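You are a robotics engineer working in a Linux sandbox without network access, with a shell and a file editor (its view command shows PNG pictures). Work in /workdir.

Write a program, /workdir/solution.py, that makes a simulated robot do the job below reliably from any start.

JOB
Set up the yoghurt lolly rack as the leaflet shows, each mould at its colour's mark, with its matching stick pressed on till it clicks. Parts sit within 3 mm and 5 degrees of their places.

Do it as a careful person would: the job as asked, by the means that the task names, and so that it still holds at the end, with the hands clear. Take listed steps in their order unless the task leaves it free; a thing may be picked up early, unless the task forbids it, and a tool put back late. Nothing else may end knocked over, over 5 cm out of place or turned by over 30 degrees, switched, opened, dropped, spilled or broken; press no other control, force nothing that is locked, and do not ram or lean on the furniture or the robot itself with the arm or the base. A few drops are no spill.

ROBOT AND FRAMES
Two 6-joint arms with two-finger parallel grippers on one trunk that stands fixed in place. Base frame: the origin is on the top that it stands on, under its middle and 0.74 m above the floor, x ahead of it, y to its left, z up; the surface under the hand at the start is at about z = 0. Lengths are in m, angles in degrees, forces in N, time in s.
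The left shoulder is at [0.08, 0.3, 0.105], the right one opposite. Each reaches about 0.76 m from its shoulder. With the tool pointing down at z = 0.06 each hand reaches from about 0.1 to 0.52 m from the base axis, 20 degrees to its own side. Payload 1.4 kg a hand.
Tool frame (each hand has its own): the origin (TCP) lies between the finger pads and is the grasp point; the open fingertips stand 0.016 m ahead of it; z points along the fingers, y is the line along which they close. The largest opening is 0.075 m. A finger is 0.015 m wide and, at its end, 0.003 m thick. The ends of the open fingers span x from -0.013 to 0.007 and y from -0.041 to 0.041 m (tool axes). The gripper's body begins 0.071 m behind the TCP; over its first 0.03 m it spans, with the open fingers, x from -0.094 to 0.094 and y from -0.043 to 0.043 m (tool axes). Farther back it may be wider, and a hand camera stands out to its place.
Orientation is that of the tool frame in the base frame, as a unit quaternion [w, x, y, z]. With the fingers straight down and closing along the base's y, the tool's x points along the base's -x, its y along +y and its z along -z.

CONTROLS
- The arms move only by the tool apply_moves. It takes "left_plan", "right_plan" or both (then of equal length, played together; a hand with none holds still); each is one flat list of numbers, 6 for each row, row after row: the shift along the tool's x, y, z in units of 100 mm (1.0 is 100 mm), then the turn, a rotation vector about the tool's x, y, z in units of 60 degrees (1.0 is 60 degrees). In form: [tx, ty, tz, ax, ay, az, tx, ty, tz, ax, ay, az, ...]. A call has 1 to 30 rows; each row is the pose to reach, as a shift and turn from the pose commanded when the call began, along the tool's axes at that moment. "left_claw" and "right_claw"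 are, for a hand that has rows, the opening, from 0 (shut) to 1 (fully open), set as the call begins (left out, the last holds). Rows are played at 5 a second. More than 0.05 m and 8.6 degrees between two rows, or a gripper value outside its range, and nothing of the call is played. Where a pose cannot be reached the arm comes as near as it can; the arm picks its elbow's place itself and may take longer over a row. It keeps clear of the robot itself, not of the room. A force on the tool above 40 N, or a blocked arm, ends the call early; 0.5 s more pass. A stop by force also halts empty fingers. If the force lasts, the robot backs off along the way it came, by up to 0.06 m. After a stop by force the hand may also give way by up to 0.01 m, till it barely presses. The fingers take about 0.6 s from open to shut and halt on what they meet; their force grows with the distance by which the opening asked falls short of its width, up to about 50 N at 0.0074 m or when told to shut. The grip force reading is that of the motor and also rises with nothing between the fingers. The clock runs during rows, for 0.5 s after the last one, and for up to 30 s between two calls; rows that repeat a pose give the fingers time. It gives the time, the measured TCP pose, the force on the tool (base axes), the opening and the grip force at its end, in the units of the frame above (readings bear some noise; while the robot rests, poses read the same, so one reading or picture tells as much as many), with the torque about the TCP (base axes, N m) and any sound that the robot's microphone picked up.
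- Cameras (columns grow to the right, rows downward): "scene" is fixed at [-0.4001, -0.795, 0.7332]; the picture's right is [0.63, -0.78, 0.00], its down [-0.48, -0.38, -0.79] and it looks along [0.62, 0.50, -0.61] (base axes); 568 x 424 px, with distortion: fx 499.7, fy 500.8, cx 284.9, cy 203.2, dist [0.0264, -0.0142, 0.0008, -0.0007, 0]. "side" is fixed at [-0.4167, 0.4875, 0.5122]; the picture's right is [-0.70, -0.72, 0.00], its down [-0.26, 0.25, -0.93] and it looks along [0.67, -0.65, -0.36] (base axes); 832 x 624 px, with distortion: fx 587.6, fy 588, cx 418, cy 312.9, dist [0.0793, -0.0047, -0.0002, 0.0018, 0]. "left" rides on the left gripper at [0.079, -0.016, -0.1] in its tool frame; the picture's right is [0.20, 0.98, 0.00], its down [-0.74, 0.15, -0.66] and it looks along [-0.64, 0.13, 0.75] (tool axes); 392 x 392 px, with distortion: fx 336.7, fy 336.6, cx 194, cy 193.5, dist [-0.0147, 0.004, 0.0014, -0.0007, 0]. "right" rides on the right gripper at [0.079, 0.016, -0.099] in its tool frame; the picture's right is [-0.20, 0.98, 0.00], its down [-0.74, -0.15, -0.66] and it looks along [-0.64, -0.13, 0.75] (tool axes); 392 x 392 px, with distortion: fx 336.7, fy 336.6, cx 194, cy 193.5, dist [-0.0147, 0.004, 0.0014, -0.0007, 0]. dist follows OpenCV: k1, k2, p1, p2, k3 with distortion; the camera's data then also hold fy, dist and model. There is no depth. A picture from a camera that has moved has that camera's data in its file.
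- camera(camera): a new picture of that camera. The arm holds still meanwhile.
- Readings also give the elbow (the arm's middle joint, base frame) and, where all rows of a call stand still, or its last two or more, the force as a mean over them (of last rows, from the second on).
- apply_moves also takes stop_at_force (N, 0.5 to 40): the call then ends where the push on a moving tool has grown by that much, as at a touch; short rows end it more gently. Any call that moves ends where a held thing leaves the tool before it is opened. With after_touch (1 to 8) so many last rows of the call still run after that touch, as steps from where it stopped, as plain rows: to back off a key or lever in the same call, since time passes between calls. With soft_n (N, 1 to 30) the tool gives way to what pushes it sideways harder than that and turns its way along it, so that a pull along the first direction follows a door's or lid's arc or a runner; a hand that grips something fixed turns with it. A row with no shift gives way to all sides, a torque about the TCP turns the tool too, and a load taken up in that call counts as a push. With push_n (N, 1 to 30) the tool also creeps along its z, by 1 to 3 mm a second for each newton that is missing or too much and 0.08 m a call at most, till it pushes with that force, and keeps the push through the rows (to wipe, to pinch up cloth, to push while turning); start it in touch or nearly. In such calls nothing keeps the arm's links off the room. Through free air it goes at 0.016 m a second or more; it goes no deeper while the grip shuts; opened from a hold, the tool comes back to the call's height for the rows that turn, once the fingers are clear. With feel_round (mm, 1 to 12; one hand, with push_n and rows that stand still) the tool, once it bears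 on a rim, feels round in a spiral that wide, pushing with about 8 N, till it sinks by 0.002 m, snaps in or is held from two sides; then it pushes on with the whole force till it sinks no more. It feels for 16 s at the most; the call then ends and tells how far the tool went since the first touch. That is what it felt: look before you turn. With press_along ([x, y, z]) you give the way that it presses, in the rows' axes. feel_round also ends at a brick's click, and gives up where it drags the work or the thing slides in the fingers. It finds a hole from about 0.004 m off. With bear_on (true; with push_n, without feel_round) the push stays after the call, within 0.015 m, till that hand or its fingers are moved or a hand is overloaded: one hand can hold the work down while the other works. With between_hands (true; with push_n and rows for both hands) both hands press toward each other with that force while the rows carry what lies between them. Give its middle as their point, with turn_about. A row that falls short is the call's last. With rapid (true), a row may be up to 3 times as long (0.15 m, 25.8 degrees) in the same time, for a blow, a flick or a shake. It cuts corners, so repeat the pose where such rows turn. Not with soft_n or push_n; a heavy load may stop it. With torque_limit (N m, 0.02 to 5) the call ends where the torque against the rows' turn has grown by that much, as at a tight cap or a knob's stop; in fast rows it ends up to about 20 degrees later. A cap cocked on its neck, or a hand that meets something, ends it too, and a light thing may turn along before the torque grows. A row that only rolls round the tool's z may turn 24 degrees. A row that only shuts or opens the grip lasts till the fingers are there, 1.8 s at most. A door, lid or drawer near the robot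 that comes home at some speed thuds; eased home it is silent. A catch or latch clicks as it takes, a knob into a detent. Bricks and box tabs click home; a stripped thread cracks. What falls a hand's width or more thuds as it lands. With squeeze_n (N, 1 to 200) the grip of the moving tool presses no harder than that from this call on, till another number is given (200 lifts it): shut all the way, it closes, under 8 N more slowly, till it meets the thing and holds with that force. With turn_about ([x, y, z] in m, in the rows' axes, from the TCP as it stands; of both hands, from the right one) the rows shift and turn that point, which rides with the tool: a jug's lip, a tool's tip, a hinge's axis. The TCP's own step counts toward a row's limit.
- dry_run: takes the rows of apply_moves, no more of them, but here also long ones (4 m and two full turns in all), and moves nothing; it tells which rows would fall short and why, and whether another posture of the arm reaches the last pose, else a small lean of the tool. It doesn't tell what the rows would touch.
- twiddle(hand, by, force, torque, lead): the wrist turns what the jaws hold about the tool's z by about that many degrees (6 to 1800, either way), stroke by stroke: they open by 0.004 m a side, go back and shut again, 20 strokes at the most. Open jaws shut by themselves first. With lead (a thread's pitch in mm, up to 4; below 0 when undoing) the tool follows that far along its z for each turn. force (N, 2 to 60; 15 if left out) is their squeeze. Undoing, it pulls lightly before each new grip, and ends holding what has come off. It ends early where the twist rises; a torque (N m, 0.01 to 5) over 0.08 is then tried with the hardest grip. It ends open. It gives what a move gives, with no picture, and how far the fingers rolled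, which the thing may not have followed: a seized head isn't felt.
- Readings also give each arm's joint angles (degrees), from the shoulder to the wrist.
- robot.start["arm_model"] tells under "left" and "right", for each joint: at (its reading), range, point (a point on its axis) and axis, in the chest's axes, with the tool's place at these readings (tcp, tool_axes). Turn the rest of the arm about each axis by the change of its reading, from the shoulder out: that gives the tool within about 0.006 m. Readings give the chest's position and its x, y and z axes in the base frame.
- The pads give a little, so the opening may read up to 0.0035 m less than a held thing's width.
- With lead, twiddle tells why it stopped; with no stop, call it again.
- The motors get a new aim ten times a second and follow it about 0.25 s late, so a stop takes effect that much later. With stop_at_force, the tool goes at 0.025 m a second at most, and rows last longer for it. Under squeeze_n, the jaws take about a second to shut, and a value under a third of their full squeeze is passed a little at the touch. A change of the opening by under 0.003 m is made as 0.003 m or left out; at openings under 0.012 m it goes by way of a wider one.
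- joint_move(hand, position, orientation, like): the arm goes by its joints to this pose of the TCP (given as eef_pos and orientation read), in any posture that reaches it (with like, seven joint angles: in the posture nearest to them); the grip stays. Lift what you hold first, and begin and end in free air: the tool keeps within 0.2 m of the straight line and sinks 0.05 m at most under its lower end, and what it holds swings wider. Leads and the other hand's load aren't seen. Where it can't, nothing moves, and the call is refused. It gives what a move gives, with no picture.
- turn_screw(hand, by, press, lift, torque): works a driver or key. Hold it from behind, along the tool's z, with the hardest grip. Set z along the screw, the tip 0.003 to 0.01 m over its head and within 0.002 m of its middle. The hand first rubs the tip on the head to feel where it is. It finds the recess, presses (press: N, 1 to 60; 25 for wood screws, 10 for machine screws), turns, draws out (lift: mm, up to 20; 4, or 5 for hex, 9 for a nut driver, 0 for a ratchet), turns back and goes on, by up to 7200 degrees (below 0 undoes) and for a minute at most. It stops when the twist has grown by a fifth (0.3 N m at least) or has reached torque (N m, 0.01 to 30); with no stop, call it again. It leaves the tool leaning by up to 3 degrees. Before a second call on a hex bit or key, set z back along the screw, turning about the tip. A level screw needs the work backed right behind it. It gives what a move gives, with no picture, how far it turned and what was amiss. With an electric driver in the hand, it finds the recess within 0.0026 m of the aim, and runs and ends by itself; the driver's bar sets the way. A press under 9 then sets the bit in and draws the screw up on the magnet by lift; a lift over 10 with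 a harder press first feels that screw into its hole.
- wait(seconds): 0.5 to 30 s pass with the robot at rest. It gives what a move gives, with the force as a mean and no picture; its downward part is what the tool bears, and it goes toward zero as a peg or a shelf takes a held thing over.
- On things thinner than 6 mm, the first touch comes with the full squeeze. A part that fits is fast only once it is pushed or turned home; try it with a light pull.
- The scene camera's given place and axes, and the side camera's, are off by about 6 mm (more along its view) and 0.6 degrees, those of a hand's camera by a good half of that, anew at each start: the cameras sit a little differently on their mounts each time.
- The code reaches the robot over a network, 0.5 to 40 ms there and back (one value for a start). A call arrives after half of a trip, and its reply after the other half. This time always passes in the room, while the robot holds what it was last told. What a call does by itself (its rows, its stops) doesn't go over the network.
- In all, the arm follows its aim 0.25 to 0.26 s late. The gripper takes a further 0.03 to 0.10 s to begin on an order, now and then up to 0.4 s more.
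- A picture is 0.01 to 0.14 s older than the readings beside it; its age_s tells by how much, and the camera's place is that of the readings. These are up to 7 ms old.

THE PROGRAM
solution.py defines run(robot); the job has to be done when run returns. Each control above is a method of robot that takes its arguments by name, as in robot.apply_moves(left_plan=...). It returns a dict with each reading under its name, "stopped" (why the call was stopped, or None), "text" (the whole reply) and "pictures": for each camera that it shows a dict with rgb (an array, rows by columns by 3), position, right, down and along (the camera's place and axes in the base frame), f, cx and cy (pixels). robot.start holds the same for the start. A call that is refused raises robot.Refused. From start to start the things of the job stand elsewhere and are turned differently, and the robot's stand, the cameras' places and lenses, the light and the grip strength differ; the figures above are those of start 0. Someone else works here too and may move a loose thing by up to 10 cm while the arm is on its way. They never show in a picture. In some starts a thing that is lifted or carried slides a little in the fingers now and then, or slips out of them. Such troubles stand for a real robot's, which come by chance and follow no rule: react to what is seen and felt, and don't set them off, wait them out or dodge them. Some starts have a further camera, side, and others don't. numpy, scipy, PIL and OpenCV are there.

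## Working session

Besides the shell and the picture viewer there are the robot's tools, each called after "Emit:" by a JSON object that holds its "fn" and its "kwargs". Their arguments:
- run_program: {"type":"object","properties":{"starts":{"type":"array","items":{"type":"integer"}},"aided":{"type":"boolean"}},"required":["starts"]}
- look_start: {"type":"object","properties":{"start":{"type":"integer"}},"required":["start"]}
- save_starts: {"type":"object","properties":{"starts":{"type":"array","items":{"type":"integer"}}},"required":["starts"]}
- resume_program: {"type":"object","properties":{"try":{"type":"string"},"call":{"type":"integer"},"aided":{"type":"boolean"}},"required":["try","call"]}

Start 0 reads:
time_s: 0.0
left_eef_pos: [0.398, 0.2975, 0.1248]
left_orientation: [0.0, 0.0, 1.0, -0.002]
left_contact_force: [0.6, 0.0, 0.3]
left_ft_torque: [0.03, 0.0, -0.01]
left_finger_gap: 0.075
left_grasp_force: 0.1
left_joint angles: [0.2, 24.8, 0.0, 74.3, 80.9, 89.8, 0.3]
left_elbow: [0.1907, 0.2989, 0.3451]
right_eef_pos: [0.3993, -0.2979, 0.1304]
right_orientation: [0.004, 0.001, 1.0, 0.002]
right_contact_force: [0.6, 0.8, 0.1]
right_ft_torque: [0.03, 0.0, -0.02]
right_finger_gap: 0.075
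right_grasp_force: 0.1
right_joint angles: [0.2, 24.8, 0.0, 73.0, 81.8, 89.8, 0.3]
right_elbow: [0.1909, -0.2991, 0.3449]
chest position: [-0.0001, 0.0, 0.105]
chest axes: [[1.0, 0.0, 0.0], [0.0, 1.0, 0.0], [0.0, 0.0, 1.0]]
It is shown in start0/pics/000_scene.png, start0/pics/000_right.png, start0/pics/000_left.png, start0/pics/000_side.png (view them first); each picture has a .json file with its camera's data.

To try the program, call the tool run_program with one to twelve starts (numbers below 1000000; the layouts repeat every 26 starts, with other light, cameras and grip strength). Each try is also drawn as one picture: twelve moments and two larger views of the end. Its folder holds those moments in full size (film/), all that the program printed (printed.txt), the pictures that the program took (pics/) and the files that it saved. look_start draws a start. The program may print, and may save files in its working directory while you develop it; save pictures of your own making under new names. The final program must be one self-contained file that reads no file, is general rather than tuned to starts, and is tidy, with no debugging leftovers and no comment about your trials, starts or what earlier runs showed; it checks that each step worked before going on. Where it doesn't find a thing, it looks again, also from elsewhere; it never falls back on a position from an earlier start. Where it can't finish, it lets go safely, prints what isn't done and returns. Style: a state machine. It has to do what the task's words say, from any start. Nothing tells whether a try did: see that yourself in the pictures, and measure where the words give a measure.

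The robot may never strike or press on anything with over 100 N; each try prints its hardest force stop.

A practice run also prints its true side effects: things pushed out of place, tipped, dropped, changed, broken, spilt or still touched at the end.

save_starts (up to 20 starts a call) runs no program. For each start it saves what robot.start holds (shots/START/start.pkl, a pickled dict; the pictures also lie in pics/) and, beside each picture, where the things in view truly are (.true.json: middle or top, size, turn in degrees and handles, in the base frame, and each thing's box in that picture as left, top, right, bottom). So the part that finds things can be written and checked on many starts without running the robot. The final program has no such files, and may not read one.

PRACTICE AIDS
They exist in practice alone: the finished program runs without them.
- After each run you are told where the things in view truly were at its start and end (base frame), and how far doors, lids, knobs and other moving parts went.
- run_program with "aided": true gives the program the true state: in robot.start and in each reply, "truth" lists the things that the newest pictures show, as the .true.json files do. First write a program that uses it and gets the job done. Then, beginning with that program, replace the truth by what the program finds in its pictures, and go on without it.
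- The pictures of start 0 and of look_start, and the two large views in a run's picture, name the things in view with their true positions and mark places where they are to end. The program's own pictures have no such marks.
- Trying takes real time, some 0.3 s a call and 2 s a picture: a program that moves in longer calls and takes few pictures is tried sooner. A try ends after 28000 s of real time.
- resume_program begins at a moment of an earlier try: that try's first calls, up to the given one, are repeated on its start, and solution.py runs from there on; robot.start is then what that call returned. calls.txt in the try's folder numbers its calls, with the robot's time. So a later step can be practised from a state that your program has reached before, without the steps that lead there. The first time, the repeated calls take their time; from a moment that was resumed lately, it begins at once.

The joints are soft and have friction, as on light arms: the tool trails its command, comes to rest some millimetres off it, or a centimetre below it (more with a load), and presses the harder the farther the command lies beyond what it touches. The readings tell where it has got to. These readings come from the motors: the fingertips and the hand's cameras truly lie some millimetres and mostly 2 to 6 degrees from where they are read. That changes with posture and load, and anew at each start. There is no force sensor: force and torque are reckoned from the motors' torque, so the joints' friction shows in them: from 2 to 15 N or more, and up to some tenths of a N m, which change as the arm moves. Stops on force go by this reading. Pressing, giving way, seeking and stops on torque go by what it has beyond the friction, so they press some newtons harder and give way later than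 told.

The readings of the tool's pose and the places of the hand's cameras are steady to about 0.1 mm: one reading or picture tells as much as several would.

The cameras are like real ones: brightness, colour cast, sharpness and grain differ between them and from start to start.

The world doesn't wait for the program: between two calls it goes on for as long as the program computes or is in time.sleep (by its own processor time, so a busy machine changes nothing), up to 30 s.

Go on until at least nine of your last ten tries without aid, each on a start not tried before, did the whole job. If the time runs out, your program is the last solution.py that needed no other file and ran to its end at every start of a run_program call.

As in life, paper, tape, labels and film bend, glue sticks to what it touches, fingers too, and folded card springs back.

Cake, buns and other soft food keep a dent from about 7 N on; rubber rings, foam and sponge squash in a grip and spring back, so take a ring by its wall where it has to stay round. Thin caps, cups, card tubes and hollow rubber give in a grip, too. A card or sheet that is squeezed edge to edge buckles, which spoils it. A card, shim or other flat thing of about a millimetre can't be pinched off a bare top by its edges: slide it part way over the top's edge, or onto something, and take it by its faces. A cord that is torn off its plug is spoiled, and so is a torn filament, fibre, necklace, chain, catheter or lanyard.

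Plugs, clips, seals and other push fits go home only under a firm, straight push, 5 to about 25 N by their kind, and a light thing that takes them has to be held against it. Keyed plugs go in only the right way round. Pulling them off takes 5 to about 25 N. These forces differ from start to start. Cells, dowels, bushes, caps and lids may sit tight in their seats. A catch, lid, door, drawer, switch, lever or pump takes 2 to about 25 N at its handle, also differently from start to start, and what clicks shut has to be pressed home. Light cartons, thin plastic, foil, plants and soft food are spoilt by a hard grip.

```bash
cd /workdir; ls -laR . | head -50; for f in start0/pics/*.json; do echo $f; cat $f; echo; done; nproc; free -g; python3 -V; pip list 2>/dev/null
```

```text
.:
total 16
drwxr-xr-x  4 agent agent 4096 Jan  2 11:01 .
drwxr-xr-x 22 root  root  4096 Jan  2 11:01 ..
drwxr-xr-x  2 agent agent 4096 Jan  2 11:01 pics
drwxr-xr-x  3 agent agent 4096 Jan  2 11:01 start0

./pics:
total 8
drwxr-xr-x 2 agent agent 4096 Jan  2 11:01 .
drwxr-xr-x 4 agent agent 4096 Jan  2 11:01 ..

./start0:
total 12
drwxr-xr-x 3 agent agent 4096 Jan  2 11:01 .
drwxr-xr-x 4 agent agent 4096 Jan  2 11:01 ..
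drwxr-xr-x 2 agent agent 4096 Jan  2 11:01 pics

./start0/pics:
total 1444
drwxr-xr-x 2 agent agent   4096 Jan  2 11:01 .
drwxr-xr-x 3 agent agent   4096 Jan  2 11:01 ..
-rw-r--r-- 1 agent agent    276 Jan  1  1970 000_left.json
-rw-r--r-- 1 agent agent 192687 Jan  1  1970 000_left.png
-rw-r--r-- 1 agent agent    277 Jan  1  1970 000_right.json
-rw-r--r-- 1 agent agent 219569 Jan  1  1970 000_right.png
-rw-r--r-- 1 agent agent    276 Jan  1  1970 000_scene.json
-rw-r--r-- 1 agent agent 325220 Jan  1  1970 000_scene.png
-rw-r--r-- 1 agent agent    277 Jan  1  1970 000_side.json
-rw-r--r-- 1 agent agent 706736 Jan  1  1970 000_side.png
start0/pics/000_left.json
{"position": [0.3196, 0.2811, 0.2234], "right": [-0.2031, 0.9792, -0.0041], "down": [0.7378, 0.1558, 0.6569], "along": [0.6438, 0.1304, -0.754], "f": 336.7, "cx": 194.0, "cy": 193.5, "fy": 336.6, "dist": [-0.0147, 0.004, 0.0014, -0.0007, 0], "model": "radial", "age_s": 0.103}
start0/pics/000_right.json
{"position": [0.3182, -0.2819, 0.2303], "right": [0.2046, 0.9788, 0.0052], "down": [0.7328, -0.1566, 0.6621], "along": [0.649, -0.1316, -0.7493], "f": 336.7, "cx": 194.0, "cy": 193.5, "fy": 336.6, "dist": [-0.0147, 0.004, 0.0014, -0.0007, 0], "model": "radial", "age_s": 0.073}
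start0/pics/000_scene.json
{"position": [-0.4001, -0.795, 0.7332], "right": [0.626, -0.7798, 0.0], "down": [-0.4761, -0.3822, -0.792], "along": [0.6177, 0.4958, -0.6105], "f": 499.7, "cx": 284.9, "cy": 203.2, "fy": 500.8, "dist": [0.0264, -0.0142, 0.0008, -0.0007, 0], "model": "radial", "age_s": 0.085}
start0/pics/000_side.json
{"position": [-0.4167, 0.4875, 0.5122], "right": [-0.6974, -0.7167, 0.0], "down": [-0.2573, 0.2503, -0.9334], "along": [0.669, -0.6509, -0.359], "f": 587.6, "cx": 418.0, "cy": 312.9, "fy": 588.0, "dist": [0.0793, -0.0047, -0.0002, 0.0018, 0], "model": "radial", "age_s": 0.069}
2
               total        used        free      shared  buff/cache   available
Mem:               3           0           3           0           0           3
Swap:              0           0           0
Python 3.13.15
```

View /workdir/start0/pics/000_scene.png

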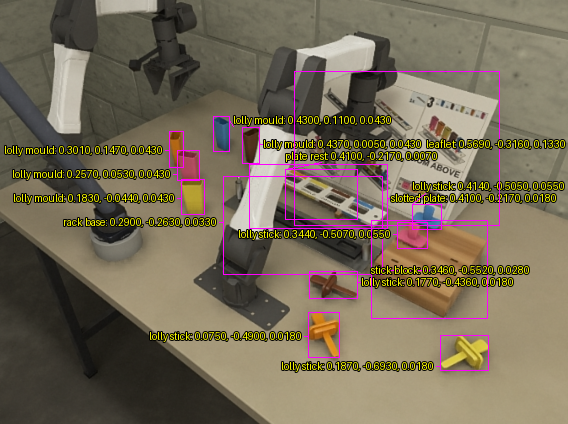

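View /workdir/start0/pics/000_side.png

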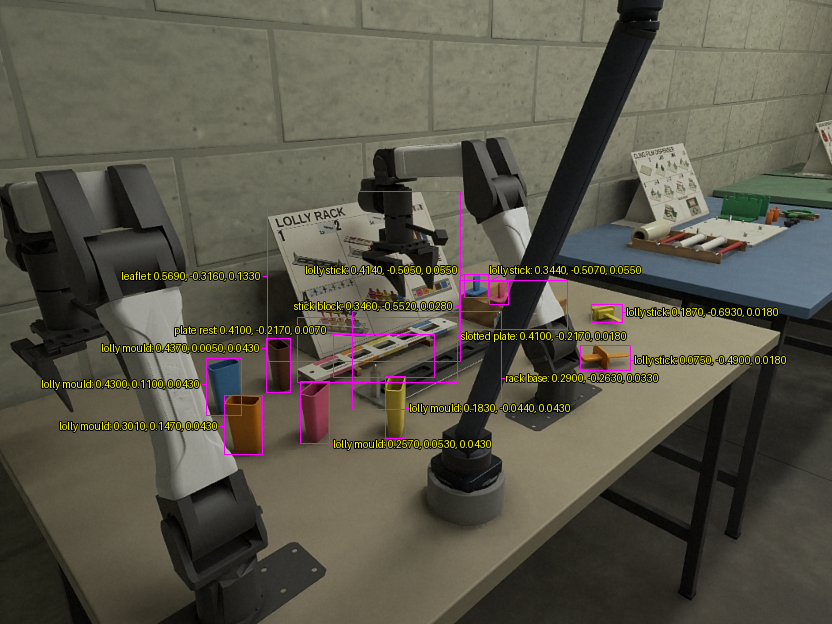

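View /workdir/start0/pics/000_left.png

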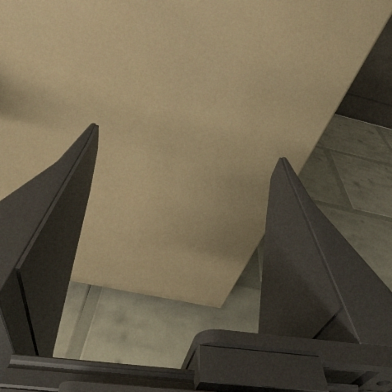

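View /workdir/start0/pics/000_right.png

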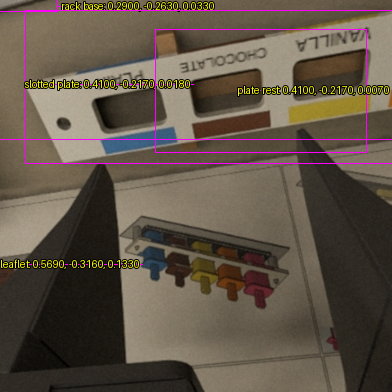

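Emit:
{"fn": "save_starts", "kwargs": {"starts": [0,1,2,3,4,5,6,7,8,9,10,11,12,13,14,15,16,17,18,19]}}

```text
shots/0: start.pkl, pics/000_scene.true.json, pics/000_right.true.json, pics/000_left.true.json, pics/000_side.true.json
shots/1: start.pkl, pics/000_scene.true.json, pics/000_right.true.json, pics/000_left.true.json, pics/000_side.true.json
shots/2: start.pkl, pics/000_scene.true.json, pics/000_right.true.json, pics/000_left.true.json, pics/000_side.true.json
shots/3: start.pkl, pics/000_scene.true.json, pics/000_right.true.json, pics/000_left.true.json, pics/000_side.true.json
shots/4: start.pkl, pics/000_scene.true.json, pics/000_right.true.json, pics/000_left.true.json, pics/000_side.true.json
shots/5: start.pkl, pics/000_scene.true.json, pics/000_right.true.json, pics/000_left.true.json, pics/000_side.true.json
shots/6: start.pkl, pics/000_scene.true.json, pics/000_right.true.json, pics/000_left.true.json, pics/000_side.true.json
shots/7: start.pkl, pics/000_scene.true.json, pics/000_right.true.json, pics/000_left.true.json, pics/000_side.true.json
shots/8: start.pkl, pics/000_scene.true.json, pics/000_right.true.json, pics/000_left.true.json, pics/000_side.true.json
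shots/9: start.pkl, pics/000_scene.true.json, pics/000_right.true.json, pics/000_left.true.json, pics/000_side.true.json
shots/10: start.pkl, pics/000_scene.true.json, pics/000_right.true.json, pics/000_left.true.json, pics/000_side.true.json
shots/11: start.pkl, pics/000_scene.true.json, pics/000_right.true.json, pics/000_left.true.json, pics/000_side.true.json
shots/12: start.pkl, pics/000_scene.true.json, pics/000_right.true.json, pics/000_left.true.json, pics/000_side.true.json
shots/13: start.pkl, pics/000_scene.true.json, pics/000_right.true.json, pics/000_left.true.json, pics/000_side.true.json
shots/14: start.pkl, pics/000_scene.true.json, pics/000_right.true.json, pics/000_left.true.json, pics/000_side.true.json
shots/15: start.pkl, pics/000_scene.true.json, pics/000_right.true.json, pics/000_left.true.json, pics/000_side.true.json
shots/16: start.pkl, pics/000_scene.true.json, pics/000_right.true.json, pics/000_left.true.json, pics/000_side.true.json
shots/17: start.pkl, pics/000_scene.true.json, pics/000_right.true.json, pics/000_left.true.json, pics/000_side.true.json
shots/18: start.pkl, pics/000_scene.true.json, pics/000_right.true.json, pics/000_left.true.json, pics/000_side.true.json
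shots/19: start.pkl, pics/000_scene.true.json, pics/000_right.true.json, pics/000_left.true.json, pics/000_side.true.json
```

Emit:
{"fn": "save_starts", "kwargs": {"starts": [20,21,22,23,24,25,26,27,28,29,30,31]}}

```text
shots/20: start.pkl, pics/000_scene.true.json, pics/000_right.true.json, pics/000_left.true.json, pics/000_side.true.json
shots/21: start.pkl, pics/000_scene.true.json, pics/000_right.true.json, pics/000_left.true.json, pics/000_side.true.json
shots/22: start.pkl, pics/000_scene.true.json, pics/000_right.true.json, pics/000_left.true.json, pics/000_side.true.json
shots/23: start.pkl, pics/000_scene.true.json, pics/000_right.true.json, pics/000_left.true.json, pics/000_side.true.json
shots/24: start.pkl, pics/000_scene.true.json, pics/000_right.true.json, pics/000_left.true.json, pics/000_side.true.json
shots/25: start.pkl, pics/000_scene.true.json, pics/000_right.true.json, pics/000_left.true.json, pics/000_side.true.json
shots/26: start.pkl, pics/000_scene.true.json, pics/000_right.true.json, pics/000_left.true.json, pics/000_side.true.json
shots/27: start.pkl, pics/000_scene.true.json, pics/000_right.true.json, pics/000_left.true.json, pics/000_side.true.json
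shots/28: start.pkl, pics/000_scene.true.json, pics/000_right.true.json, pics/000_left.true.json, pics/000_side.true.json
shots/29: start.pkl, pics/000_scene.true.json, pics/000_right.true.json, pics/000_left.true.json, pics/000_side.true.json
shots/30: start.pkl, pics/000_scene.true.json, pics/000_right.true.json, pics/000_left.true.json, pics/000_side.true.json
shots/31: start.pkl, pics/000_scene.true.json, pics/000_right.true.json, pics/000_left.true.json, pics/000_side.true.json
```

```bash
cd /workdir; ls shots/0 shots/0/pics; cat shots/0/pics/000_scene.true.json; echo; python3 -c "
import pickle,pprint
d=pickle.load(open('shots/0/start.pkl','rb'))
for k,v in d.items():
    if k=='pictures':
        for c,p in v.items(): print(c,{a:(b if a!='rgb' else b.shape) for a,b in p.items()})
    else: print(k, repr(v))
"; python3 -c "import numpy,scipy,cv2,PIL;print(numpy.__version__,scipy.__version__,cv2.__version__,PIL.__version__)"; python3 -c "import matplotlib"; python3 -c "import numba"; which gcc g++ cc
```

```text
shots/0:
pics
start.pkl

shots/0/pics:
000_left.json
000_left.png
000_left.true.json
000_right.json
000_right.png
000_right.true.json
000_scene.json
000_scene.png
000_scene.true.json
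000_side.json
000_side.png
000_side.true.json
{"time_s": 0.0, "things": [{"name": "rack base", "centre": [0.29, -0.263, 0.033], "size": [0.38, 0.09, 0.066], "yaw": -89.0, "tilt": 0, "foot_top_z": [0.0, 0.066], "box": [223, 176, 382, 274]}, {"name": "slotted plate", "centre": [0.41, -0.217, 0.018], "size": [0.374, 0.058, 0.008], "yaw": -90.0, "tilt": 0, "foot_top_z": [0.014, 0.022], "box": [249, 164, 387, 228]}, {"name": "lolly mould", "centre": [0.257, 0.053, 0.043], "size": [0.048, 0.027, 0.085], "yaw": -67.0, "tilt": 0, "foot_top_z": [0.0, 0.085], "box": [177, 150, 199, 180]}, {"name": "lolly mould", "centre": [0.301, 0.147, 0.043], "size": [0.048, 0.027, 0.085], "yaw": -140.0, "tilt": 0, "foot_top_z": [0.0, 0.085], "box": [169, 131, 183, 167]}, {"name": "lolly mould", "centre": [0.183, -0.044, 0.043], "size": [0.048, 0.027, 0.085], "yaw": -51.0, "tilt": 0, "foot_top_z": [0.0, 0.085], "box": [181, 179, 204, 214]}, {"name": "lolly mould", "centre": [0.437, 0.005, 0.043], "size": [0.048, 0.027, 0.085], "yaw": 173.0, "tilt": 0, "foot_top_z": [0.0, 0.085], "box": [242, 127, 259, 163]}, {"name": "lolly mould", "centre": [0.43, 0.11, 0.043], "size": [0.048, 0.027, 0.085], "yaw": -94.0, "tilt": 0, "foot_top_z": [0.0, 0.085], "box": [213, 116, 229, 151]}, {"name": "lolly stick", "centre": [0.344, -0.507, 0.055], "size": [0.056, 0.035, 0.095], "yaw": -88.0, "tilt": 0, "foot_top_z": [0.007, 0.102], "box": [397, 222, 427, 248]}, {"name": "lolly stick", "centre": [0.075, -0.49, 0.018], "size": [0.056, 0.035, 0.095], "yaw": 147.0, "tilt": 90, "foot_top_z": [0.0, 0.035], "box": [308, 312, 339, 357]}, {"name": "lolly stick", "centre": [0.187, -0.693, 0.018], "size": [0.056, 0.035, 0.095], "yaw": 67.0, "tilt": 90, "foot_top_z": [0.0, 0.035], "box": [440, 335, 488, 370]}, {"name": "lolly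 stick", "centre": [0.177, -0.436, 0.018], "size": [0.056, 0.035, 0.095], "yaw": -171.0, "tilt": 90, "foot_top_z": [0.0, 0.035], "box": [309, 271, 357, 298]}, {"name": "lolly stick", "centre": [0.414, -0.505, 0.055], "size": [0.056, 0.035, 0.095], "yaw": -88.0, "tilt": 0, "foot_top_z": [0.007, 0.102], "box": [412, 204, 441, 229]}, {"name": "plate rest", "centre": [0.41, -0.217, 0.007], "size": [0.204, 0.08, 0.014], "yaw": -90.0, "tilt": 0, "foot_top_z": [0.0, 0.014], "box": [285, 169, 357, 219]}, {"name": "leaflet", "centre": [0.569, -0.316, 0.133], "size": [0.42, 0.193, 0.265], "yaw": -91.0, "tilt": 0, "foot_top_z": [0.0, 0.265], "box": [294, 71, 499, 225]}, {"name": "stick block", "centre": [0.346, -0.552, 0.028], "size": [0.15, 0.19, 0.056], "yaw": -88.0, "tilt": 0, "foot_top_z": [0.0, 0.056], "box": [371, 220, 487, 318]}]}
stopped None
text 'time_s: 0.0\nleft_eef_pos: [0.398, 0.2975, 0.1248]\nleft_orientation: [0.0, 0.0, 1.0, -0.002]\nleft_contact_force: [0.6, 0.0, 0.3]\nleft_ft_torque: [0.03, 0.0, -0.01]\nleft_finger_gap: 0.075\nleft_grasp_force: 0.1\nleft_joint angles: [0.2, 24.8, 0.0, 74.3, 80.9, 89.8, 0.3]\nleft_elbow: [0.1907, 0.2989, 0.3451]\nright_eef_pos: [0.3993, -0.2979, 0.1304]\nright_orientation: [0.004, 0.001, 1.0, 0.002]\nright_contact_force: [0.6, 0.8, 0.1]\nright_ft_torque: [0.03, 0.0, -0.02]\nright_finger_gap: 0.075\nright_grasp_force: 0.1\nright_joint angles: [0.2, 24.8, 0.0, 73.0, 81.8, 89.8, 0.3]\nright_elbow: [0.1909, -0.2991, 0.3449]\nchest position: [-0.0001, 0.0, 0.105]\nchest axes: [[1.0, 0.0, 0.0], [0.0, 1.0, 0.0], [0.0, 0.0, 1.0]]'
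time_s 0.0
left_eef_pos [0.398, 0.2975, 0.1248]
left_orientation [0.0, 0.0, 1.0, -0.002]
left_contact_force [0.6, 0.0, 0.3]
left_ft_torque [0.03, 0.0, -0.01]
left_finger_gap 0.075
left_grasp_force 0.1
left_joint angles [0.2, 24.8, 0.0, 74.3, 80.9, 89.8, 0.3]
left_elbow [0.1907, 0.2989, 0.3451]
right_eef_pos [0.3993, -0.2979, 0.1304]
right_orientation [0.004, 0.001, 1.0, 0.002]
right_contact_force [0.6, 0.8, 0.1]
right_ft_torque [0.03, 0.0, -0.02]
right_finger_gap 0.075
right_grasp_force 0.1
right_joint angles [0.2, 24.8, 0.0, 73.0, 81.8, 89.8, 0.3]
right_elbow [0.1909, -0.2991, 0.3449]
chest position [-0.0001, 0.0, 0.105]
chest axes [[1.0, 0.0, 0.0], [0.0, 1.0, 0.0], [0.0, 0.0, 1.0]]
scene {'position': array([-0.4001, -0.795 ,  0.7332]), 'right': array([ 0.626 , -0.7798,  0.    ]), 'down': array([-0.4761, -0.3822, -0.792 ]), 'along': array([ 0.6177,  0.4958, -0.6105]), 'f': 499.7, 'cx': 284.9, 'cy': 203.2, 'fy': 500.8, 'dist': array([ 0.0264, -0.0142,  0.0008, -0.0007,  0.    ]), 'model': 'radial', 'age_s': 0.085, 'rgb': (424, 568, 3)}
right {'position': array([ 0.3182, -0.2819,  0.2303]), 'right': array([0.2046, 0.9788, 0.0052]), 'down': array([ 0.7328, -0.1566,  0.6621]), 'along': array([ 0.649 , -0.1316, -0.7493]), 'f': 336.7, 'cx': 194.0, 'cy': 193.5, 'fy': 336.6, 'dist': array([-0.0147,  0.004 ,  0.0014, -0.0007,  0.    ]), 'model': 'radial', 'age_s': 0.073, 'rgb': (392, 392, 3)}
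left {'position': array([0.3196, 0.2811, 0.2234]), 'right': array([-0.2031,  0.9792, -0.0041]), 'down': array([0.7378, 0.1558, 0.6569]), 'along': array([ 0.6438,  0.1304, -0.754 ]), 'f': 336.7, 'cx': 194.0, 'cy': 193.5, 'fy': 336.6, 'dist': array([-0.0147,  0.004 ,  0.0014, -0.0007,  0.    ]), 'model': 'radial', 'age_s': 0.103, 'rgb': (392, 392, 3)}
side {'position': array([-0.4167,  0.4875,  0.5122]), 'right': array([-0.6974, -0.7167,  0.    ]), 'down': array([-0.2573,  0.2503, -0.9334]), 'along': array([ 0.669 , -0.6509, -0.359 ]), 'f': 587.6, 'cx': 418.0, 'cy': 312.9, 'fy': 588.0, 'dist': array([ 0.0793, -0.0047, -0.0002,  0.0018,  0.    ]), 'model': 'radial', 'age_s': 0.069, 'rgb': (624, 832, 3)}
arm_model {'left': {'at': [0.24, 24.82, 0.0, 74.29, 80.92, 89.76, 0.28], 'range': [[-148.0, 173.0], [-88.0, 118.0], [0.0, 0.0], [2.0, 175.0], [-88.0, 88.0], [2.0, 178.0], [-118.0, 118.0]], 'point': [[0.06, 0.3, -0.0409], [0.08, 0.2999, 0.0], [0.08, 0.2999, 0.0], [0.1908, 0.2994, 0.2396], [0.4422, 0.2984, 0.2601], [0.4817, 0.2982, 0.1861], [0.4422, 0.2982, 0.1508]], 'axis': [[0.0, 0.0, -1.0], [0.0042, 1.0, 0.0], [0.0, 0.0, 0.0], [0.0042, 1.0, 0.0], [0.0042, 1.0, 0.0], [1.0, -0.0042, -0.0005], [0.0005, 0.0043, 1.0]], 'slides': [False, False, False, False, False, False, False], 'tcp': [0.3981, 0.2976, 0.0198], 'tool_axes': [[-1.0, -0.0006, 0.0005], [-0.0006, 1.0, -0.0043], [-0.0005, -0.0043, -1.0]]}, 'right': {'at': [0.23, 24.83, 0.0, 72.96, 81.83, 89.82, 0.33], 'range': [[-148.0, 173.0], [-88.0, 118.0], [0.0, 0.0], [2.0, 175.0], [-88.0, 88.0], [2.0, 178.0], [-118.0, 118.0]], 'point': [[0.06, -0.3, -0.0409], [0.08, -0.2999, 0.0], [0.08, -0.2999, 0.0], [0.1909, -0.2995, 0.2396], [0.4417, -0.2984, 0.2658], [0.4817, -0.2983, 0.1921], [0.4425, -0.2984, 0.1565]], 'axis': [[0.0, 0.0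, 1.0], [-0.004, 1.0, 0.0], [0.0, 0.0, 0.0], [-0.004, 1.0, 0.0], [-0.004, 1.0, 0.0], [-1.0, -0.004, -0.0065], [0.0065, 0.0032, -1.0]], 'slides': [False, False, False, False, False, False, False], 'tcp': [0.3993, -0.2979, 0.0253], 'tool_axes': [[-1.0, 0.0017, -0.0065], [0.0017, 1.0, 0.0032], [0.0065, 0.0032, -1.0]]}}
2.3.5 1.16.1 4.12.0 12.3.0Traceback (most recent call last):
  File "<string>", line 1, in <module>
    import matplotlib
ModuleNotFoundError: No module named 'matplotlib'
Traceback (most recent call last):
  File "<string>", line 1, in <module>
    import numba
ModuleNotFoundError: No module named 'numba'
which: no gcc in (/usr/local/sbin:/usr/local/bin:/usr/sbin:/usr/bin:/sbin:/bin)
which: no g++ in (/usr/local/sbin:/usr/local/bin:/usr/sbin:/usr/bin:/sbin:/bin)
which: no cc in (/usr/local/sbin:/usr/local/bin:/usr/sbin:/usr/bin:/sbin:/bin)
```

```bash
cd /workdir; mkdir -p dev tmp; cat > dev/mont.py <<'E'
import sys,cv2,numpy as np
def mont(ims,cols,labels=None):
    h=max(i.shape[0] for i in ims);w=max(i.shape[1] for i in ims)
    rows=(len(ims)+cols-1)//cols
    M=np.zeros((rows*h,cols*w,3),np.uint8)
    for k,i in enumerate(ims):
        r,c=divmod(k,cols)
        M[r*h:r*h+i.shape[0],c*w:c*w+i.shape[1]]=i
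        if labels: cv2.putText(M,str(labels[k]),(c*w+4,r*h+16),0,0.55,(0,255,255),2)
    return M
if __name__=='__main__':
    out=sys.argv[1];cols=int(sys.argv[2]);sc=float(sys.argv[3]);fs=sys.argv[4:]
    ims=[cv2.resize(cv2.imread(f),None,fx=sc,fy=sc,interpolation=cv2.INTER_CUBIC if sc>1 else cv2.INTER_AREA) for f in fs]
    cv2.imwrite(out,mont(ims,cols,['/'.join(f.split('/')[-3:]).replace('/pics/',':').replace('.png','')[-22:] for f in fs]))
E
python3 dev/mont.py tmp/a.png 3 1 shots/{0,1,2,3,4,5,6,7,8}/pics/000_scene.png
python3 - <<'E'
import json,pickle,numpy as np
for s in range(32):
    d=pickle.load(open(f'/workdir/shots/{s}/start.pkl','rb'))
    th={}
    for c in ['scene','side','left','right']:
        for t in json.load(open(f'/workdir/shots/{s}/pics/000_{c}.true.json'))['things']:
            th[(t['name'],tuple(t['centre']))]=t
    print('---',s,list(d['pictures']),d['pictures']['scene']['position'],d['pictures']['scene']['rgb'].shape,d['pictures']['side']['position'],d['pictures']['side']['rgb'].shape,d['pictures']['left']['rgb'].shape,d['pictures']['left']['f'],d['chest position'])
    if s<26:
      by={}
      for t in th.values(): by.setdefault(t['name'],[]).append('(%d,%d,%d y%d%s)'%(*(np.array(t['centre'])*1000),t['yaw'],' L' if t['tilt'] else ''))
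      for k,v in by.items(): print('  ',k,' '.join(v))
E
```

```text
--- 0 ['scene', 'right', 'left', 'side'] [-0.4001 -0.795   0.7332] (424, 568, 3) [-0.4167  0.4875  0.5122] (624, 832, 3) (392, 392, 3) 336.7 [-0.0001, 0.0, 0.105]
   rack base (290,-263,33 y-89)
   slotted plate (410,-217,18 y-90)
   lolly mould (257,53,43 y-67) (301,147,43 y-140) (183,-44,43 y-51) (437,5,43 y173) (430,110,43 y-94)
   lolly stick (344,-507,55 y-88) (75,-490,18 y147 L) (187,-693,18 y67 L) (177,-436,18 y-171 L) (414,-505,55 y-88)
   plate rest (410,-217,7 y-90)
   leaflet (569,-316,133 y-91)
   stick block (346,-552,28 y-88)
--- 1 ['scene', 'right', 'left', 'side'] [-0.1482  0.2713  0.9659] (424, 568, 3) [ 0.2198 -1.1104  0.4699] (624, 832, 3) (392, 392, 3) 336.7 [0.0001, -0.0002, 0.105]
   rack base (239,-167,33 y-96)
   slotted plate (377,-172,18 y-87)
   lolly mould (111,147,43 y-18) (314,234,43 y-175) (117,48,43 y-114) (241,121,43 y20) (321,132,43 y150)
   lolly stick (290,-425,55 y-90) (107,-451,18 y44 L) (356,-613,18 y76 L) (100,-580,18 y18 L) (360,-425,55 y-90)
   plate rest (377,-172,7 y-87)
   stick block (290,-470,28 y-90)
   leaflet (563,-71,133 y-86)
--- 2 ['scene', 'right', 'left', 'side'] [-0.3742 -0.8096  0.8496] (424, 568, 3) [-0.4449  0.4851  0.5633] (624, 832, 3) (392, 392, 3) 336.7 [-0.0002, 0.0, 0.1051]
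   rack base (285,-243,33 y-89)
   slotted plate (392,-219,18 y-91)
   lolly mould (200,99,43 y-120) (156,170,43 y-5) (152,-23,43 y165) (278,6,43 y-26) (380,34,43 y163)
   lolly stick (304,-487,55 y-91) (64,-469,18 y-53 L) (264,-732,18 y161 L) (92,-590,18 y-88 L) (406,-492,54 y23 L)
   plate rest (392,-219,7 y-91)
   leaflet (555,-299,133 y-90)
   stick block (304,-532,28 y-91)
--- 3 ['scene', 'right', 'left', 'side'] [-0.5316  0.4541  0.9029] (424, 568, 3) [ 0.474  -1.9455  0.5305] (624, 832, 3) (392, 392, 3) 336.7 [-0.0001, 0.0, 0.1051]
   rack base (335,-341,33 y64)
   slotted plate (474,-119,18 y-46)
   lolly mould (97,-152,43 y-103) (114,1,43 y82) (298,-93,43 y-2) (205,53,43 y74) (287,39,43 y92)
   lolly stick (672,-324,55 y-63) (461,-481,18 y-127 L) (750,-423,54 y-143 L) (583,-547,18 y-148 L) (735,-292,55 y-63)
   plate rest (474,-119,7 y-46)
   stick block (693,-364,28 y-63)
   leaflet (592,9,133 y-42)
--- 4 ['scene', 'right', 'left', 'side'] [-0.0445  0.5208  0.8727] (424, 568, 3) [-0.3448 -0.997   1.4155] (624, 832, 3) (392, 392, 3) 336.7 [0.0001, 0.0001, 0.1052]
   rack base (276,83,33 y-93)
   slotted plate (401,51,18 y-92)
   lolly mould (210,415,43 y-73) (417,426,43 y-81) (134,177,43 y171) (277,369,43 y-12) (421,282,43 y81)
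   lolly stick (290,-225,55 y-90) (147,-243,14 y-33 L) (343,-354,53 y-50 L) (240,-452,18 y-34 L) (554,-184,18 y-35 L)
   stick block (290,-270,28 y-90)
   leaflet (571,126,133 y-92)
   plate rest (401,51,7 y-92)
--- 5 ['scene', 'right', 'left', 'side'] [ 0.0781 -0.9114  1.2394] (424, 568, 3) [-0.376  -0.7983  0.5464] (624, 832, 3) (392, 392, 3) 336.7 [-0.0, 0.0001, 0.105]
   rack base (259,-223,33 y-87)
   slotted plate (389,-197,18 y-82)
   lolly mould (288,184,43 y-86) (236,130,43 y-93) (69,-111,43 y-56) (167,-66,43 y-100) (366,35,43 y-6)
   lolly stick (317,-517,55 y-95) (131,-491,18 y-78 L) (310,-606,55 y-95) (102,-598,18 y109 L) (387,-523,55 y-95)
   plate rest (389,-197,7 y-82)
   leaflet (580,-318,133 y-90)
   stick block (314,-561,28 y-95)
--- 6 ['scene', 'right', 'left', 'side'] [-0.0085  0.5193  0.9151] (424, 568, 3) [-0.3928 -0.8077  0.4774] (624, 832, 3) (392, 392, 3) 336.7 [0.0002, 0.0, 0.1049]
   rack base (201,-101,33 y-96)
   slotted plate (348,-64,18 y-96)
   lolly mould (217,363,43 y26) (322,384,43 y-10) (185,162,43 y-4) (351,171,43 y-136) (269,278,43 y-19)
   lolly stick (389,-330,55 y-87) (259,-381,21 y-24 L) (393,-420,55 y-87) (309,-564,18 y62 L) (492,-375,54 y-46 L)
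   stick block (391,-375,28 y-87)
   leaflet (581,-11,133 y-91)
   plate rest (348,-64,7 y-96)
--- 7 ['scene', 'right', 'left', 'side'] [-0.3541 -1.1778  1.4941] (424, 568, 3) [-0.3865 -1.2773  0.6718] (624, 832, 3) (392, 392, 3) 336.7 [-0.0001, -0.0001, 0.1049]
   rack base (238,-196,33 y-84)
   slotted plate (372,-219,18 y-86)
   lolly mould (120,165,43 y-15) (285,239,43 y58) (114,19,43 y-76) (316,66,43 y122) (419,71,43 y-28)
   lolly stick (366,-511,55 y-92) (258,-477,18 y-56 L) (279,-681,18 y122 L) (83,-470,18 y-119 L) (491,-546,21 y-30 L)
   plate rest (372,-219,7 y-86)
   leaflet (583,-222,133 y-90)
   stick block (364,-556,28 y-92)
--- 8 ['scene', 'right', 'left', 'side'] [-0.7615 -1.8424  1.4362] (424, 568, 3) [-0.3702 -1.3767  0.6206] (624, 832, 3) (392, 392, 3) 336.7 [0.0001, 0.0, 0.1051]
   rack base (216,-191,33 y-88)
   slotted plate (341,-158,18 y-92)
   lolly mould (274,272,43 y-65) (325,76,43 y39) (142,67,43 y-151) (214,75,43 y106) (445,141,43 y-57)
   lolly stick (363,-487,55 y-96) (116,-406,21 y101 L) (128,-680,18 y-176 L) (-20,-412,18 y48 L) (445,-461,54 y163 L)
   leaflet (507,-193,133 y-87)
   plate rest (341,-158,7 y-92)
   stick block (358,-532,28 y-96)
--- 9 ['scene', 'right', 'left', 'side'] [-0.3799 -0.4037  0.6554] (424, 568, 3) [-0.2005  0.9799  0.5567] (624, 832, 3) (392, 392, 3) 336.7 [0.0001, 0.0001, 0.1049]
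   rack base (286,231,33 y-90)
   slotted plate (395,250,18 y-90)
   lolly mould (52,587,43 y-170) (276,652,43 y133) (111,478,43 y158) (202,485,43 y-70) (360,537,43 y-107)
   lolly stick (278,21,23 y-58 L) (59,125,18 y121 L) (331,-143,55 y-82) (158,-148,18 y-25 L) (375,-7,54 y137 L)
   plate rest (395,250,7 y-90)
   leaflet (565,269,133 y-94)
   stick block (325,-98,28 y-82)
--- 10 ['scene', 'right', 'left', 'side'] [-0.2045 -0.6407  0.9573] (424, 568, 3) [-0.3336  0.5624  0.4446] (624, 832, 3) (392, 392, 3) 336.7 [-0.0, 0.0002, 0.105]
   rack base (196,-186,33 y-90)
   slotted plate (329,-52,18 y-89)
   lolly mould (157,173,12 y51 L) (470,177,43 y178) (101,6,43 y-110) (159,83,43 y41) (420,37,43 y121)
   lolly stick (328,-343,14 y-47 L) (220,-425,55 y-90) (338,-655,21 y175 L) (107,-473,18 y48 L) (453,-402,18 y97 L)
   stick block (290,-470,28 y-90)
   leaflet (571,-137,133 y-94)
   plate rest (329,-52,7 y-89)
--- 11 ['scene', 'right', 'left', 'side'] [ 0.7778 -1.2613  0.8793] (424, 568, 3) [ 0.6675 -1.8725  0.5496] (624, 832, 3) (392, 392, 3) 336.7 [0.0001, 0.0, 0.105]
   rack base (264,-268,33 y119)
   slotted plate (442,-134,18 y-38)
   lolly mould (6,139,43 y-24) (113,138,43 y-165) (104,-70,43 y-136) (174,-21,43 y110) (276,155,43 y40)
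   lolly stick (576,-378,55 y-45) (507,-456,53 y-60 L) (698,-508,18 y-59 L) (494,-594,18 y-141 L) (756,-240,18 y-127 L)
   plate rest (442,-134,7 y-38)
   stick block (608,-410,28 y-45)
   leaflet (566,18,133 y-48)
--- 12 ['scene', 'right', 'left', 'side'] [ 0.5532 -0.7094  0.9687] (424, 568, 3) [-0.756  -1.5083  0.6625] (624, 832, 3) (392, 392, 3) 336.7 [-0.0001, -0.0001, 0.1051]
   rack base (220,-217,33 y98)
   slotted plate (365,-193,18 y-96)
   lolly mould (135,153,43 y-8) (367,112,43 y-96) (167,28,43 y-20) (236,89,43 y-94) (368,37,43 y92)
   lolly stick (343,-544,55 y-80) (104,-491,18 y27 L) (335,-675,54 y56 L) (50,-617,18 y-104 L) (508,-582,14 y-79 L)
   leaflet (555,-270,133 y-91)
   plate rest (365,-193,7 y-96)
   stick block (351,-589,28 y-80)
--- 13 ['scene', 'right', 'left', 'side'] [ 0.6403 -1.0098  1.1768] (424, 568, 3) [ 0.6507 -1.0537  0.5145] (624, 832, 3) (392, 392, 3) 336.7 [0.0, 0.0001, 0.105]
   rack base (381,-207,33 y-46)
   slotted plate (490,-131,18 y-45)
   lolly mould (17,-172,43 y0) (114,163,43 y-51) (108,-67,43 y6) (212,-20,43 y-168) (257,25,43 y-66)
   lolly stick (576,-378,55 y-45) (351,-424,18 y-116 L) (667,-465,54 y-157 L) (578,-542,18 y-103 L) (722,-272,18 y-136 L)
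   leaflet (564,29,133 y-43)
   stick block (608,-410,28 y-45)
--- 14 ['scene', 'right', 'left', 'side'] [ 0.2942 -1.3848  1.5205] (424, 568, 3) [-0.6625 -1.2189  0.5982] (624, 832, 3) (392, 392, 3) 336.7 [0.0001, 0.0002, 0.1049]
   rack base (227,-182,33 y-94)
   slotted plate (345,-200,18 y-90)
   lolly mould (128,181,43 y62) (278,209,43 y21) (110,-18,43 y49) (257,102,43 y-114) (339,111,43 y-91)
   lolly stick (240,-475,55 y-90) (-23,-453,18 y-176 L) (364,-678,18 y165 L) (91,-620,18 y-1 L) (307,-435,53 y143 L)
   plate rest (345,-200,7 y-90)
   leaflet (521,-167,133 y-94)
   stick block (240,-520,28 y-90)
--- 15 ['scene', 'right', 'left', 'side'] [-0.2274 -0.9535  1.0933] (424, 568, 3) [-0.5945 -1.4892  0.8023] (624, 832, 3) (392, 392, 3) 336.7 [0.0, 0.0, 0.105]
   rack base (165,-51,33 y-89)
   slotted plate (363,-40,18 y-86)
   lolly mould (231,258,43 y-19) (312,294,43 y33) (259,107,43 y-158) (334,218,43 y-67) (493,269,43 y97)
   lolly stick (291,-319,55 y-91) (221,-318,55 y-91) (157,-513,18 y-163 L) (219,-408,55 y-91) (512,-361,18 y-133 L)
   stick block (290,-364,28 y-91)
   leaflet (560,-63,133 y-87)
   plate rest (363,-40,7 y-86)
--- 16 ['scene', 'right', 'left', 'side'] [-0.3393  1.19    0.8682] (424, 568, 3) [-0.4095 -0.5029  0.5138] (624, 832, 3) (392, 392, 3) 336.7 [0.0, 0.0, 0.1051]
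   rack base (220,300,33 y-90)
   slotted plate (332,305,18 y-90)
   lolly mould (133,618,43 y-14) (427,545,43 y85) (-29,508,43 y-50) (276,559,43 y147) (342,648,43 y-34)
   lolly stick (204,45,55 y-102) (95,33,53 y98 L) (310,-177,18 y-140 L) (147,-187,18 y171 L) (392,-42,21 y-107 L)
   leaflet (500,206,133 y-91)
   plate rest (332,305,7 y-90)
   stick block (194,1,28 y-102)
--- 17 ['scene', 'right', 'left', 'side'] [-0.0667 -0.7788  0.9507] (424, 568, 3) [-0.4464  0.4247  0.5851] (624, 832, 3) (392, 392, 3) 336.7 [-0.0, -0.0001, 0.105]
   rack base (205,-200,33 y-89)
   slotted plate (331,-190,18 y-93)
   lolly mould (109,74,43 y34) (310,144,43 y-154) (205,140,43 y20) (186,55,43 y48) (427,148,43 y164)
   lolly stick (240,-475,55 y-90) (140,-490,54 y76 L) (289,-603,54 y53 L) (307,-682,18 y90 L) (405,-480,18 y107 L)
   plate rest (331,-190,7 y-93)
   leaflet (528,-157,133 y-88)
   stick block (240,-520,28 y-90)
--- 18 ['scene', 'right', 'left', 'side'] [-0.1297  0.8408  1.2596] (424, 568, 3) [0.1322 1.4533 0.4257] (624, 832, 3) (392, 392, 3) 336.7 [0.0001, -0.0, 0.1048]
   rack base (229,153,33 y-99)
   slotted plate (372,165,18 y-87)
   lolly mould (148,501,43 y137) (294,601,43 y-57) (145,382,43 y175) (291,441,43 y123) (440,490,43 y11)
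   lolly stick (272,-106,55 y-87) (203,-110,55 y-87) (405,-297,18 y62 L) (144,-211,14 y12 L) (517,-110,18 y10 L)
   plate rest (372,165,7 y-87)
   leaflet (570,170,133 y-88)
   stick block (275,-151,28 y-87)
--- 19 ['scene', 'right', 'left', 'side'] [ 5.000e-04 -7.504e-01  9.795e-01] (424, 568, 3) [ 0.1889 -1.1717  0.405 ] (624, 832, 3) (392, 392, 3) 336.7 [-0.0002, 0.0, 0.1049]
   rack base (229,-224,33 y-80)
   slotted plate (393,-172,18 y-83)
   lolly mould (184,256,43 y-178) (386,220,43 y55) (202,28,43 y-108) (264,108,43 y78) (445,138,43 y91)
   lolly stick (356,-380,14 y-1 L) (220,-475,55 y-90) (337,-671,18 y75 L) (118,-581,18 y-104 L) (458,-562,18 y-35 L)
   plate rest (393,-172,7 y-83)
   leaflet (573,-253,133 y-93)
   stick block (290,-520,28 y-90)
--- 20 ['scene', 'right', 'left', 'side'] [-0.3463  0.4756  0.7072] (424, 568, 3) [-0.9867  1.0744  0.4535] (624, 832, 3) (392, 392, 3) 336.7 [-0.0, -0.0, 0.1051]
   rack base (229,-222,33 y-94)
   slotted plate (383,-224,18 y-89)
   lolly mould (159,166,43 y81) (143,13,43 y72) (151,95,43 y-178) (274,40,43 y112) (349,51,43 y-112)
   lolly stick (316,-504,55 y-98) (114,-496,18 y-10 L) (321,-718,18 y-53 L) (119,-698,18 y97 L) (413,-550,54 y-176 L)
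   plate rest (383,-224,7 y-89)
   leaflet (578,-266,133 y-88)
   stick block (310,-548,28 y-98)
--- 21 ['scene', 'right', 'left', 'side'] [-0.1021 -0.687   0.8427] (424, 568, 3) [-0.642  -1.0001  0.4689] (624, 832, 3) (392, 392, 3) 336.7 [0.0, 0.0, 0.1051]
   rack base (204,-43,33 y80)
   slotted plate (355,-5,18 y-88)
   lolly mould (168,336,43 y-70) (330,372,43 y168) (80,143,43 y140) (155,244,43 y69) (236,344,43 y-98)
   lolly stick (240,-325,55 y-90) (140,-342,54 y-97 L) (318,-503,18 y-79 L) (122,-519,18 y-93 L) (476,-288,18 y95 L)
   stick block (240,-370,28 y-90)
   leaflet (521,41,133 y-93)
   plate rest (355,-5,7 y-88)
--- 22 ['scene', 'right', 'left', 'side'] [ 0.1847 -0.9462  0.6825] (424, 568, 3) [-0.2306 -1.7189  0.5812] (624, 832, 3) (392, 392, 3) 336.7 [0.0001, 0.0002, 0.1051]
   rack base (217,-125,33 y-100)
   slotted plate (384,-128,18 y-89)
   lolly mould (187,325,43 y-18) (437,217,43 y21) (88,112,43 y3) (315,141,43 y-84) (499,120,43 y124)
   lolly stick (241,-459,55 y-91) (171,-458,55 y-91) (240,-549,55 y-91) (120,-490,18 y-13 L) (364,-375,18 y87 L)
   plate rest (384,-128,7 y-89)
   leaflet (575,-146,133 y-87)
   stick block (240,-504,28 y-91)
--- 23 ['scene', 'right', 'left', 'side'] [ 0.0981 -0.9545  0.7278] (424, 568, 3) [-0.66   -2.0629  0.8813] (624, 832, 3) (392, 392, 3) 336.7 [-0.0, 0.0001, 0.1051]
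   rack base (283,-267,33 y-89)
   slotted plate (398,-232,18 y-96)
   lolly mould (242,65,43 y35) (473,84,43 y78) (92,-101,43 y-158) (280,3,43 y11) (342,32,43 y-106)
   lolly stick (357,-553,55 y-99) (135,-412,18 y-147 L) (344,-642,55 y-99) (168,-581,18 y-146 L) (432,-530,54 y37 L)
   plate rest (398,-232,7 y-96)
   leaflet (580,-250,133 y-88)
   stick block (350,-598,28 y-99)
--- 24 ['scene', 'right', 'left', 'side'] [-0.0426  0.3917  0.8823] (424, 568, 3) [-0.1557 -0.9608  0.5469] (624, 832, 3) (392, 392, 3) 336.7 [-0.0002, -0.0002, 0.105]
   rack base (276,-241,33 y-93)
   slotted plate (396,-250,18 y-89)
   lolly mould (133,123,43 y60) (276,183,43 y72) (71,-88,43 y44) (341,33,43 y-37) (411,-6,43 y-64)
   lolly stick (339,-430,21 y147 L) (256,-543,55 y-92) (322,-636,55 y-92) (129,-519,18 y-169 L) (438,-520,18 y68 L)
   plate rest (395,-250,7 y-90)
   leaflet (561,-245,133 y-92)
   stick block (324,-591,28 y-92)
--- 25 ['scene', 'right', 'left', 'side'] [ 0.925  -0.2993  0.8197] (424, 568, 3) [-0.4498  0.3245  0.3496] (624, 832, 3) (392, 392, 3) 336.7 [0.0002, 0.0001, 0.1049]
   rack base (297,-127,33 y-45)
   slotted plate (363,-41,18 y-43)
   lolly mould (75,99,43 y-171) (128,214,43 y-51) (18,-138,12 y54 L) (95,5,43 y-137) (185,175,43 y90)
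   lolly stick (472,-286,54 y128 L) (225,-359,18 y28 L) (569,-371,55 y-45) (413,-492,18 y-168 L) (590,-209,18 y-166 L)
   stick block (537,-339,28 y-45)
   plate rest (363,-41,7 y-43)
   leaflet (519,95,133 y-45)
--- 26 ['scene', 'right', 'left', 'side'] [-0.6698 -1.8464  1.4692] (424, 568, 3) [-0.0352 -1.1232  0.5384] (624, 832, 3) (392, 392, 3) 336.7 [0.0, 0.0, 0.105]
--- 27 ['scene', 'right', 'left', 'side'] [-0.3017  0.2781  0.8648] (424, 568, 3) [ 0.444  -1.1007  0.4173] (624, 832, 3) (392, 392, 3) 336.7 [0.0, 0.0, 0.105]
--- 28 ['scene', 'right', 'left', 'side'] [-0.2759  0.5406  0.6778] (424, 568, 3) [ 0.2743 -1.1841  0.6036] (624, 832, 3) (392, 392, 3) 336.7 [-0.0001, 0.0, 0.1051]
--- 29 ['scene', 'right', 'left', 'side'] [ 0.8435 -0.6459  0.9573] (424, 568, 3) [ 0.7379 -1.124   0.4435] (624, 832, 3) (392, 392, 3) 336.7 [-0.0003, -0.0001, 0.105]
--- 30 ['scene', 'right', 'left', 'side'] [-0.1809 -0.857   1.054 ] (424, 568, 3) [-0.4904 -0.9846  0.5337] (624, 832, 3) (392, 392, 3) 336.7 [0.0, -0.0001, 0.1051]
--- 31 ['scene', 'right', 'left', 'side'] [-0.4761 -1.4095  1.1025] (424, 568, 3) [-0.4122 -1.2675  0.4282] (624, 832, 3) (392, 392, 3) 336.7 [-0.0, 0.0001, 0.1051]
```

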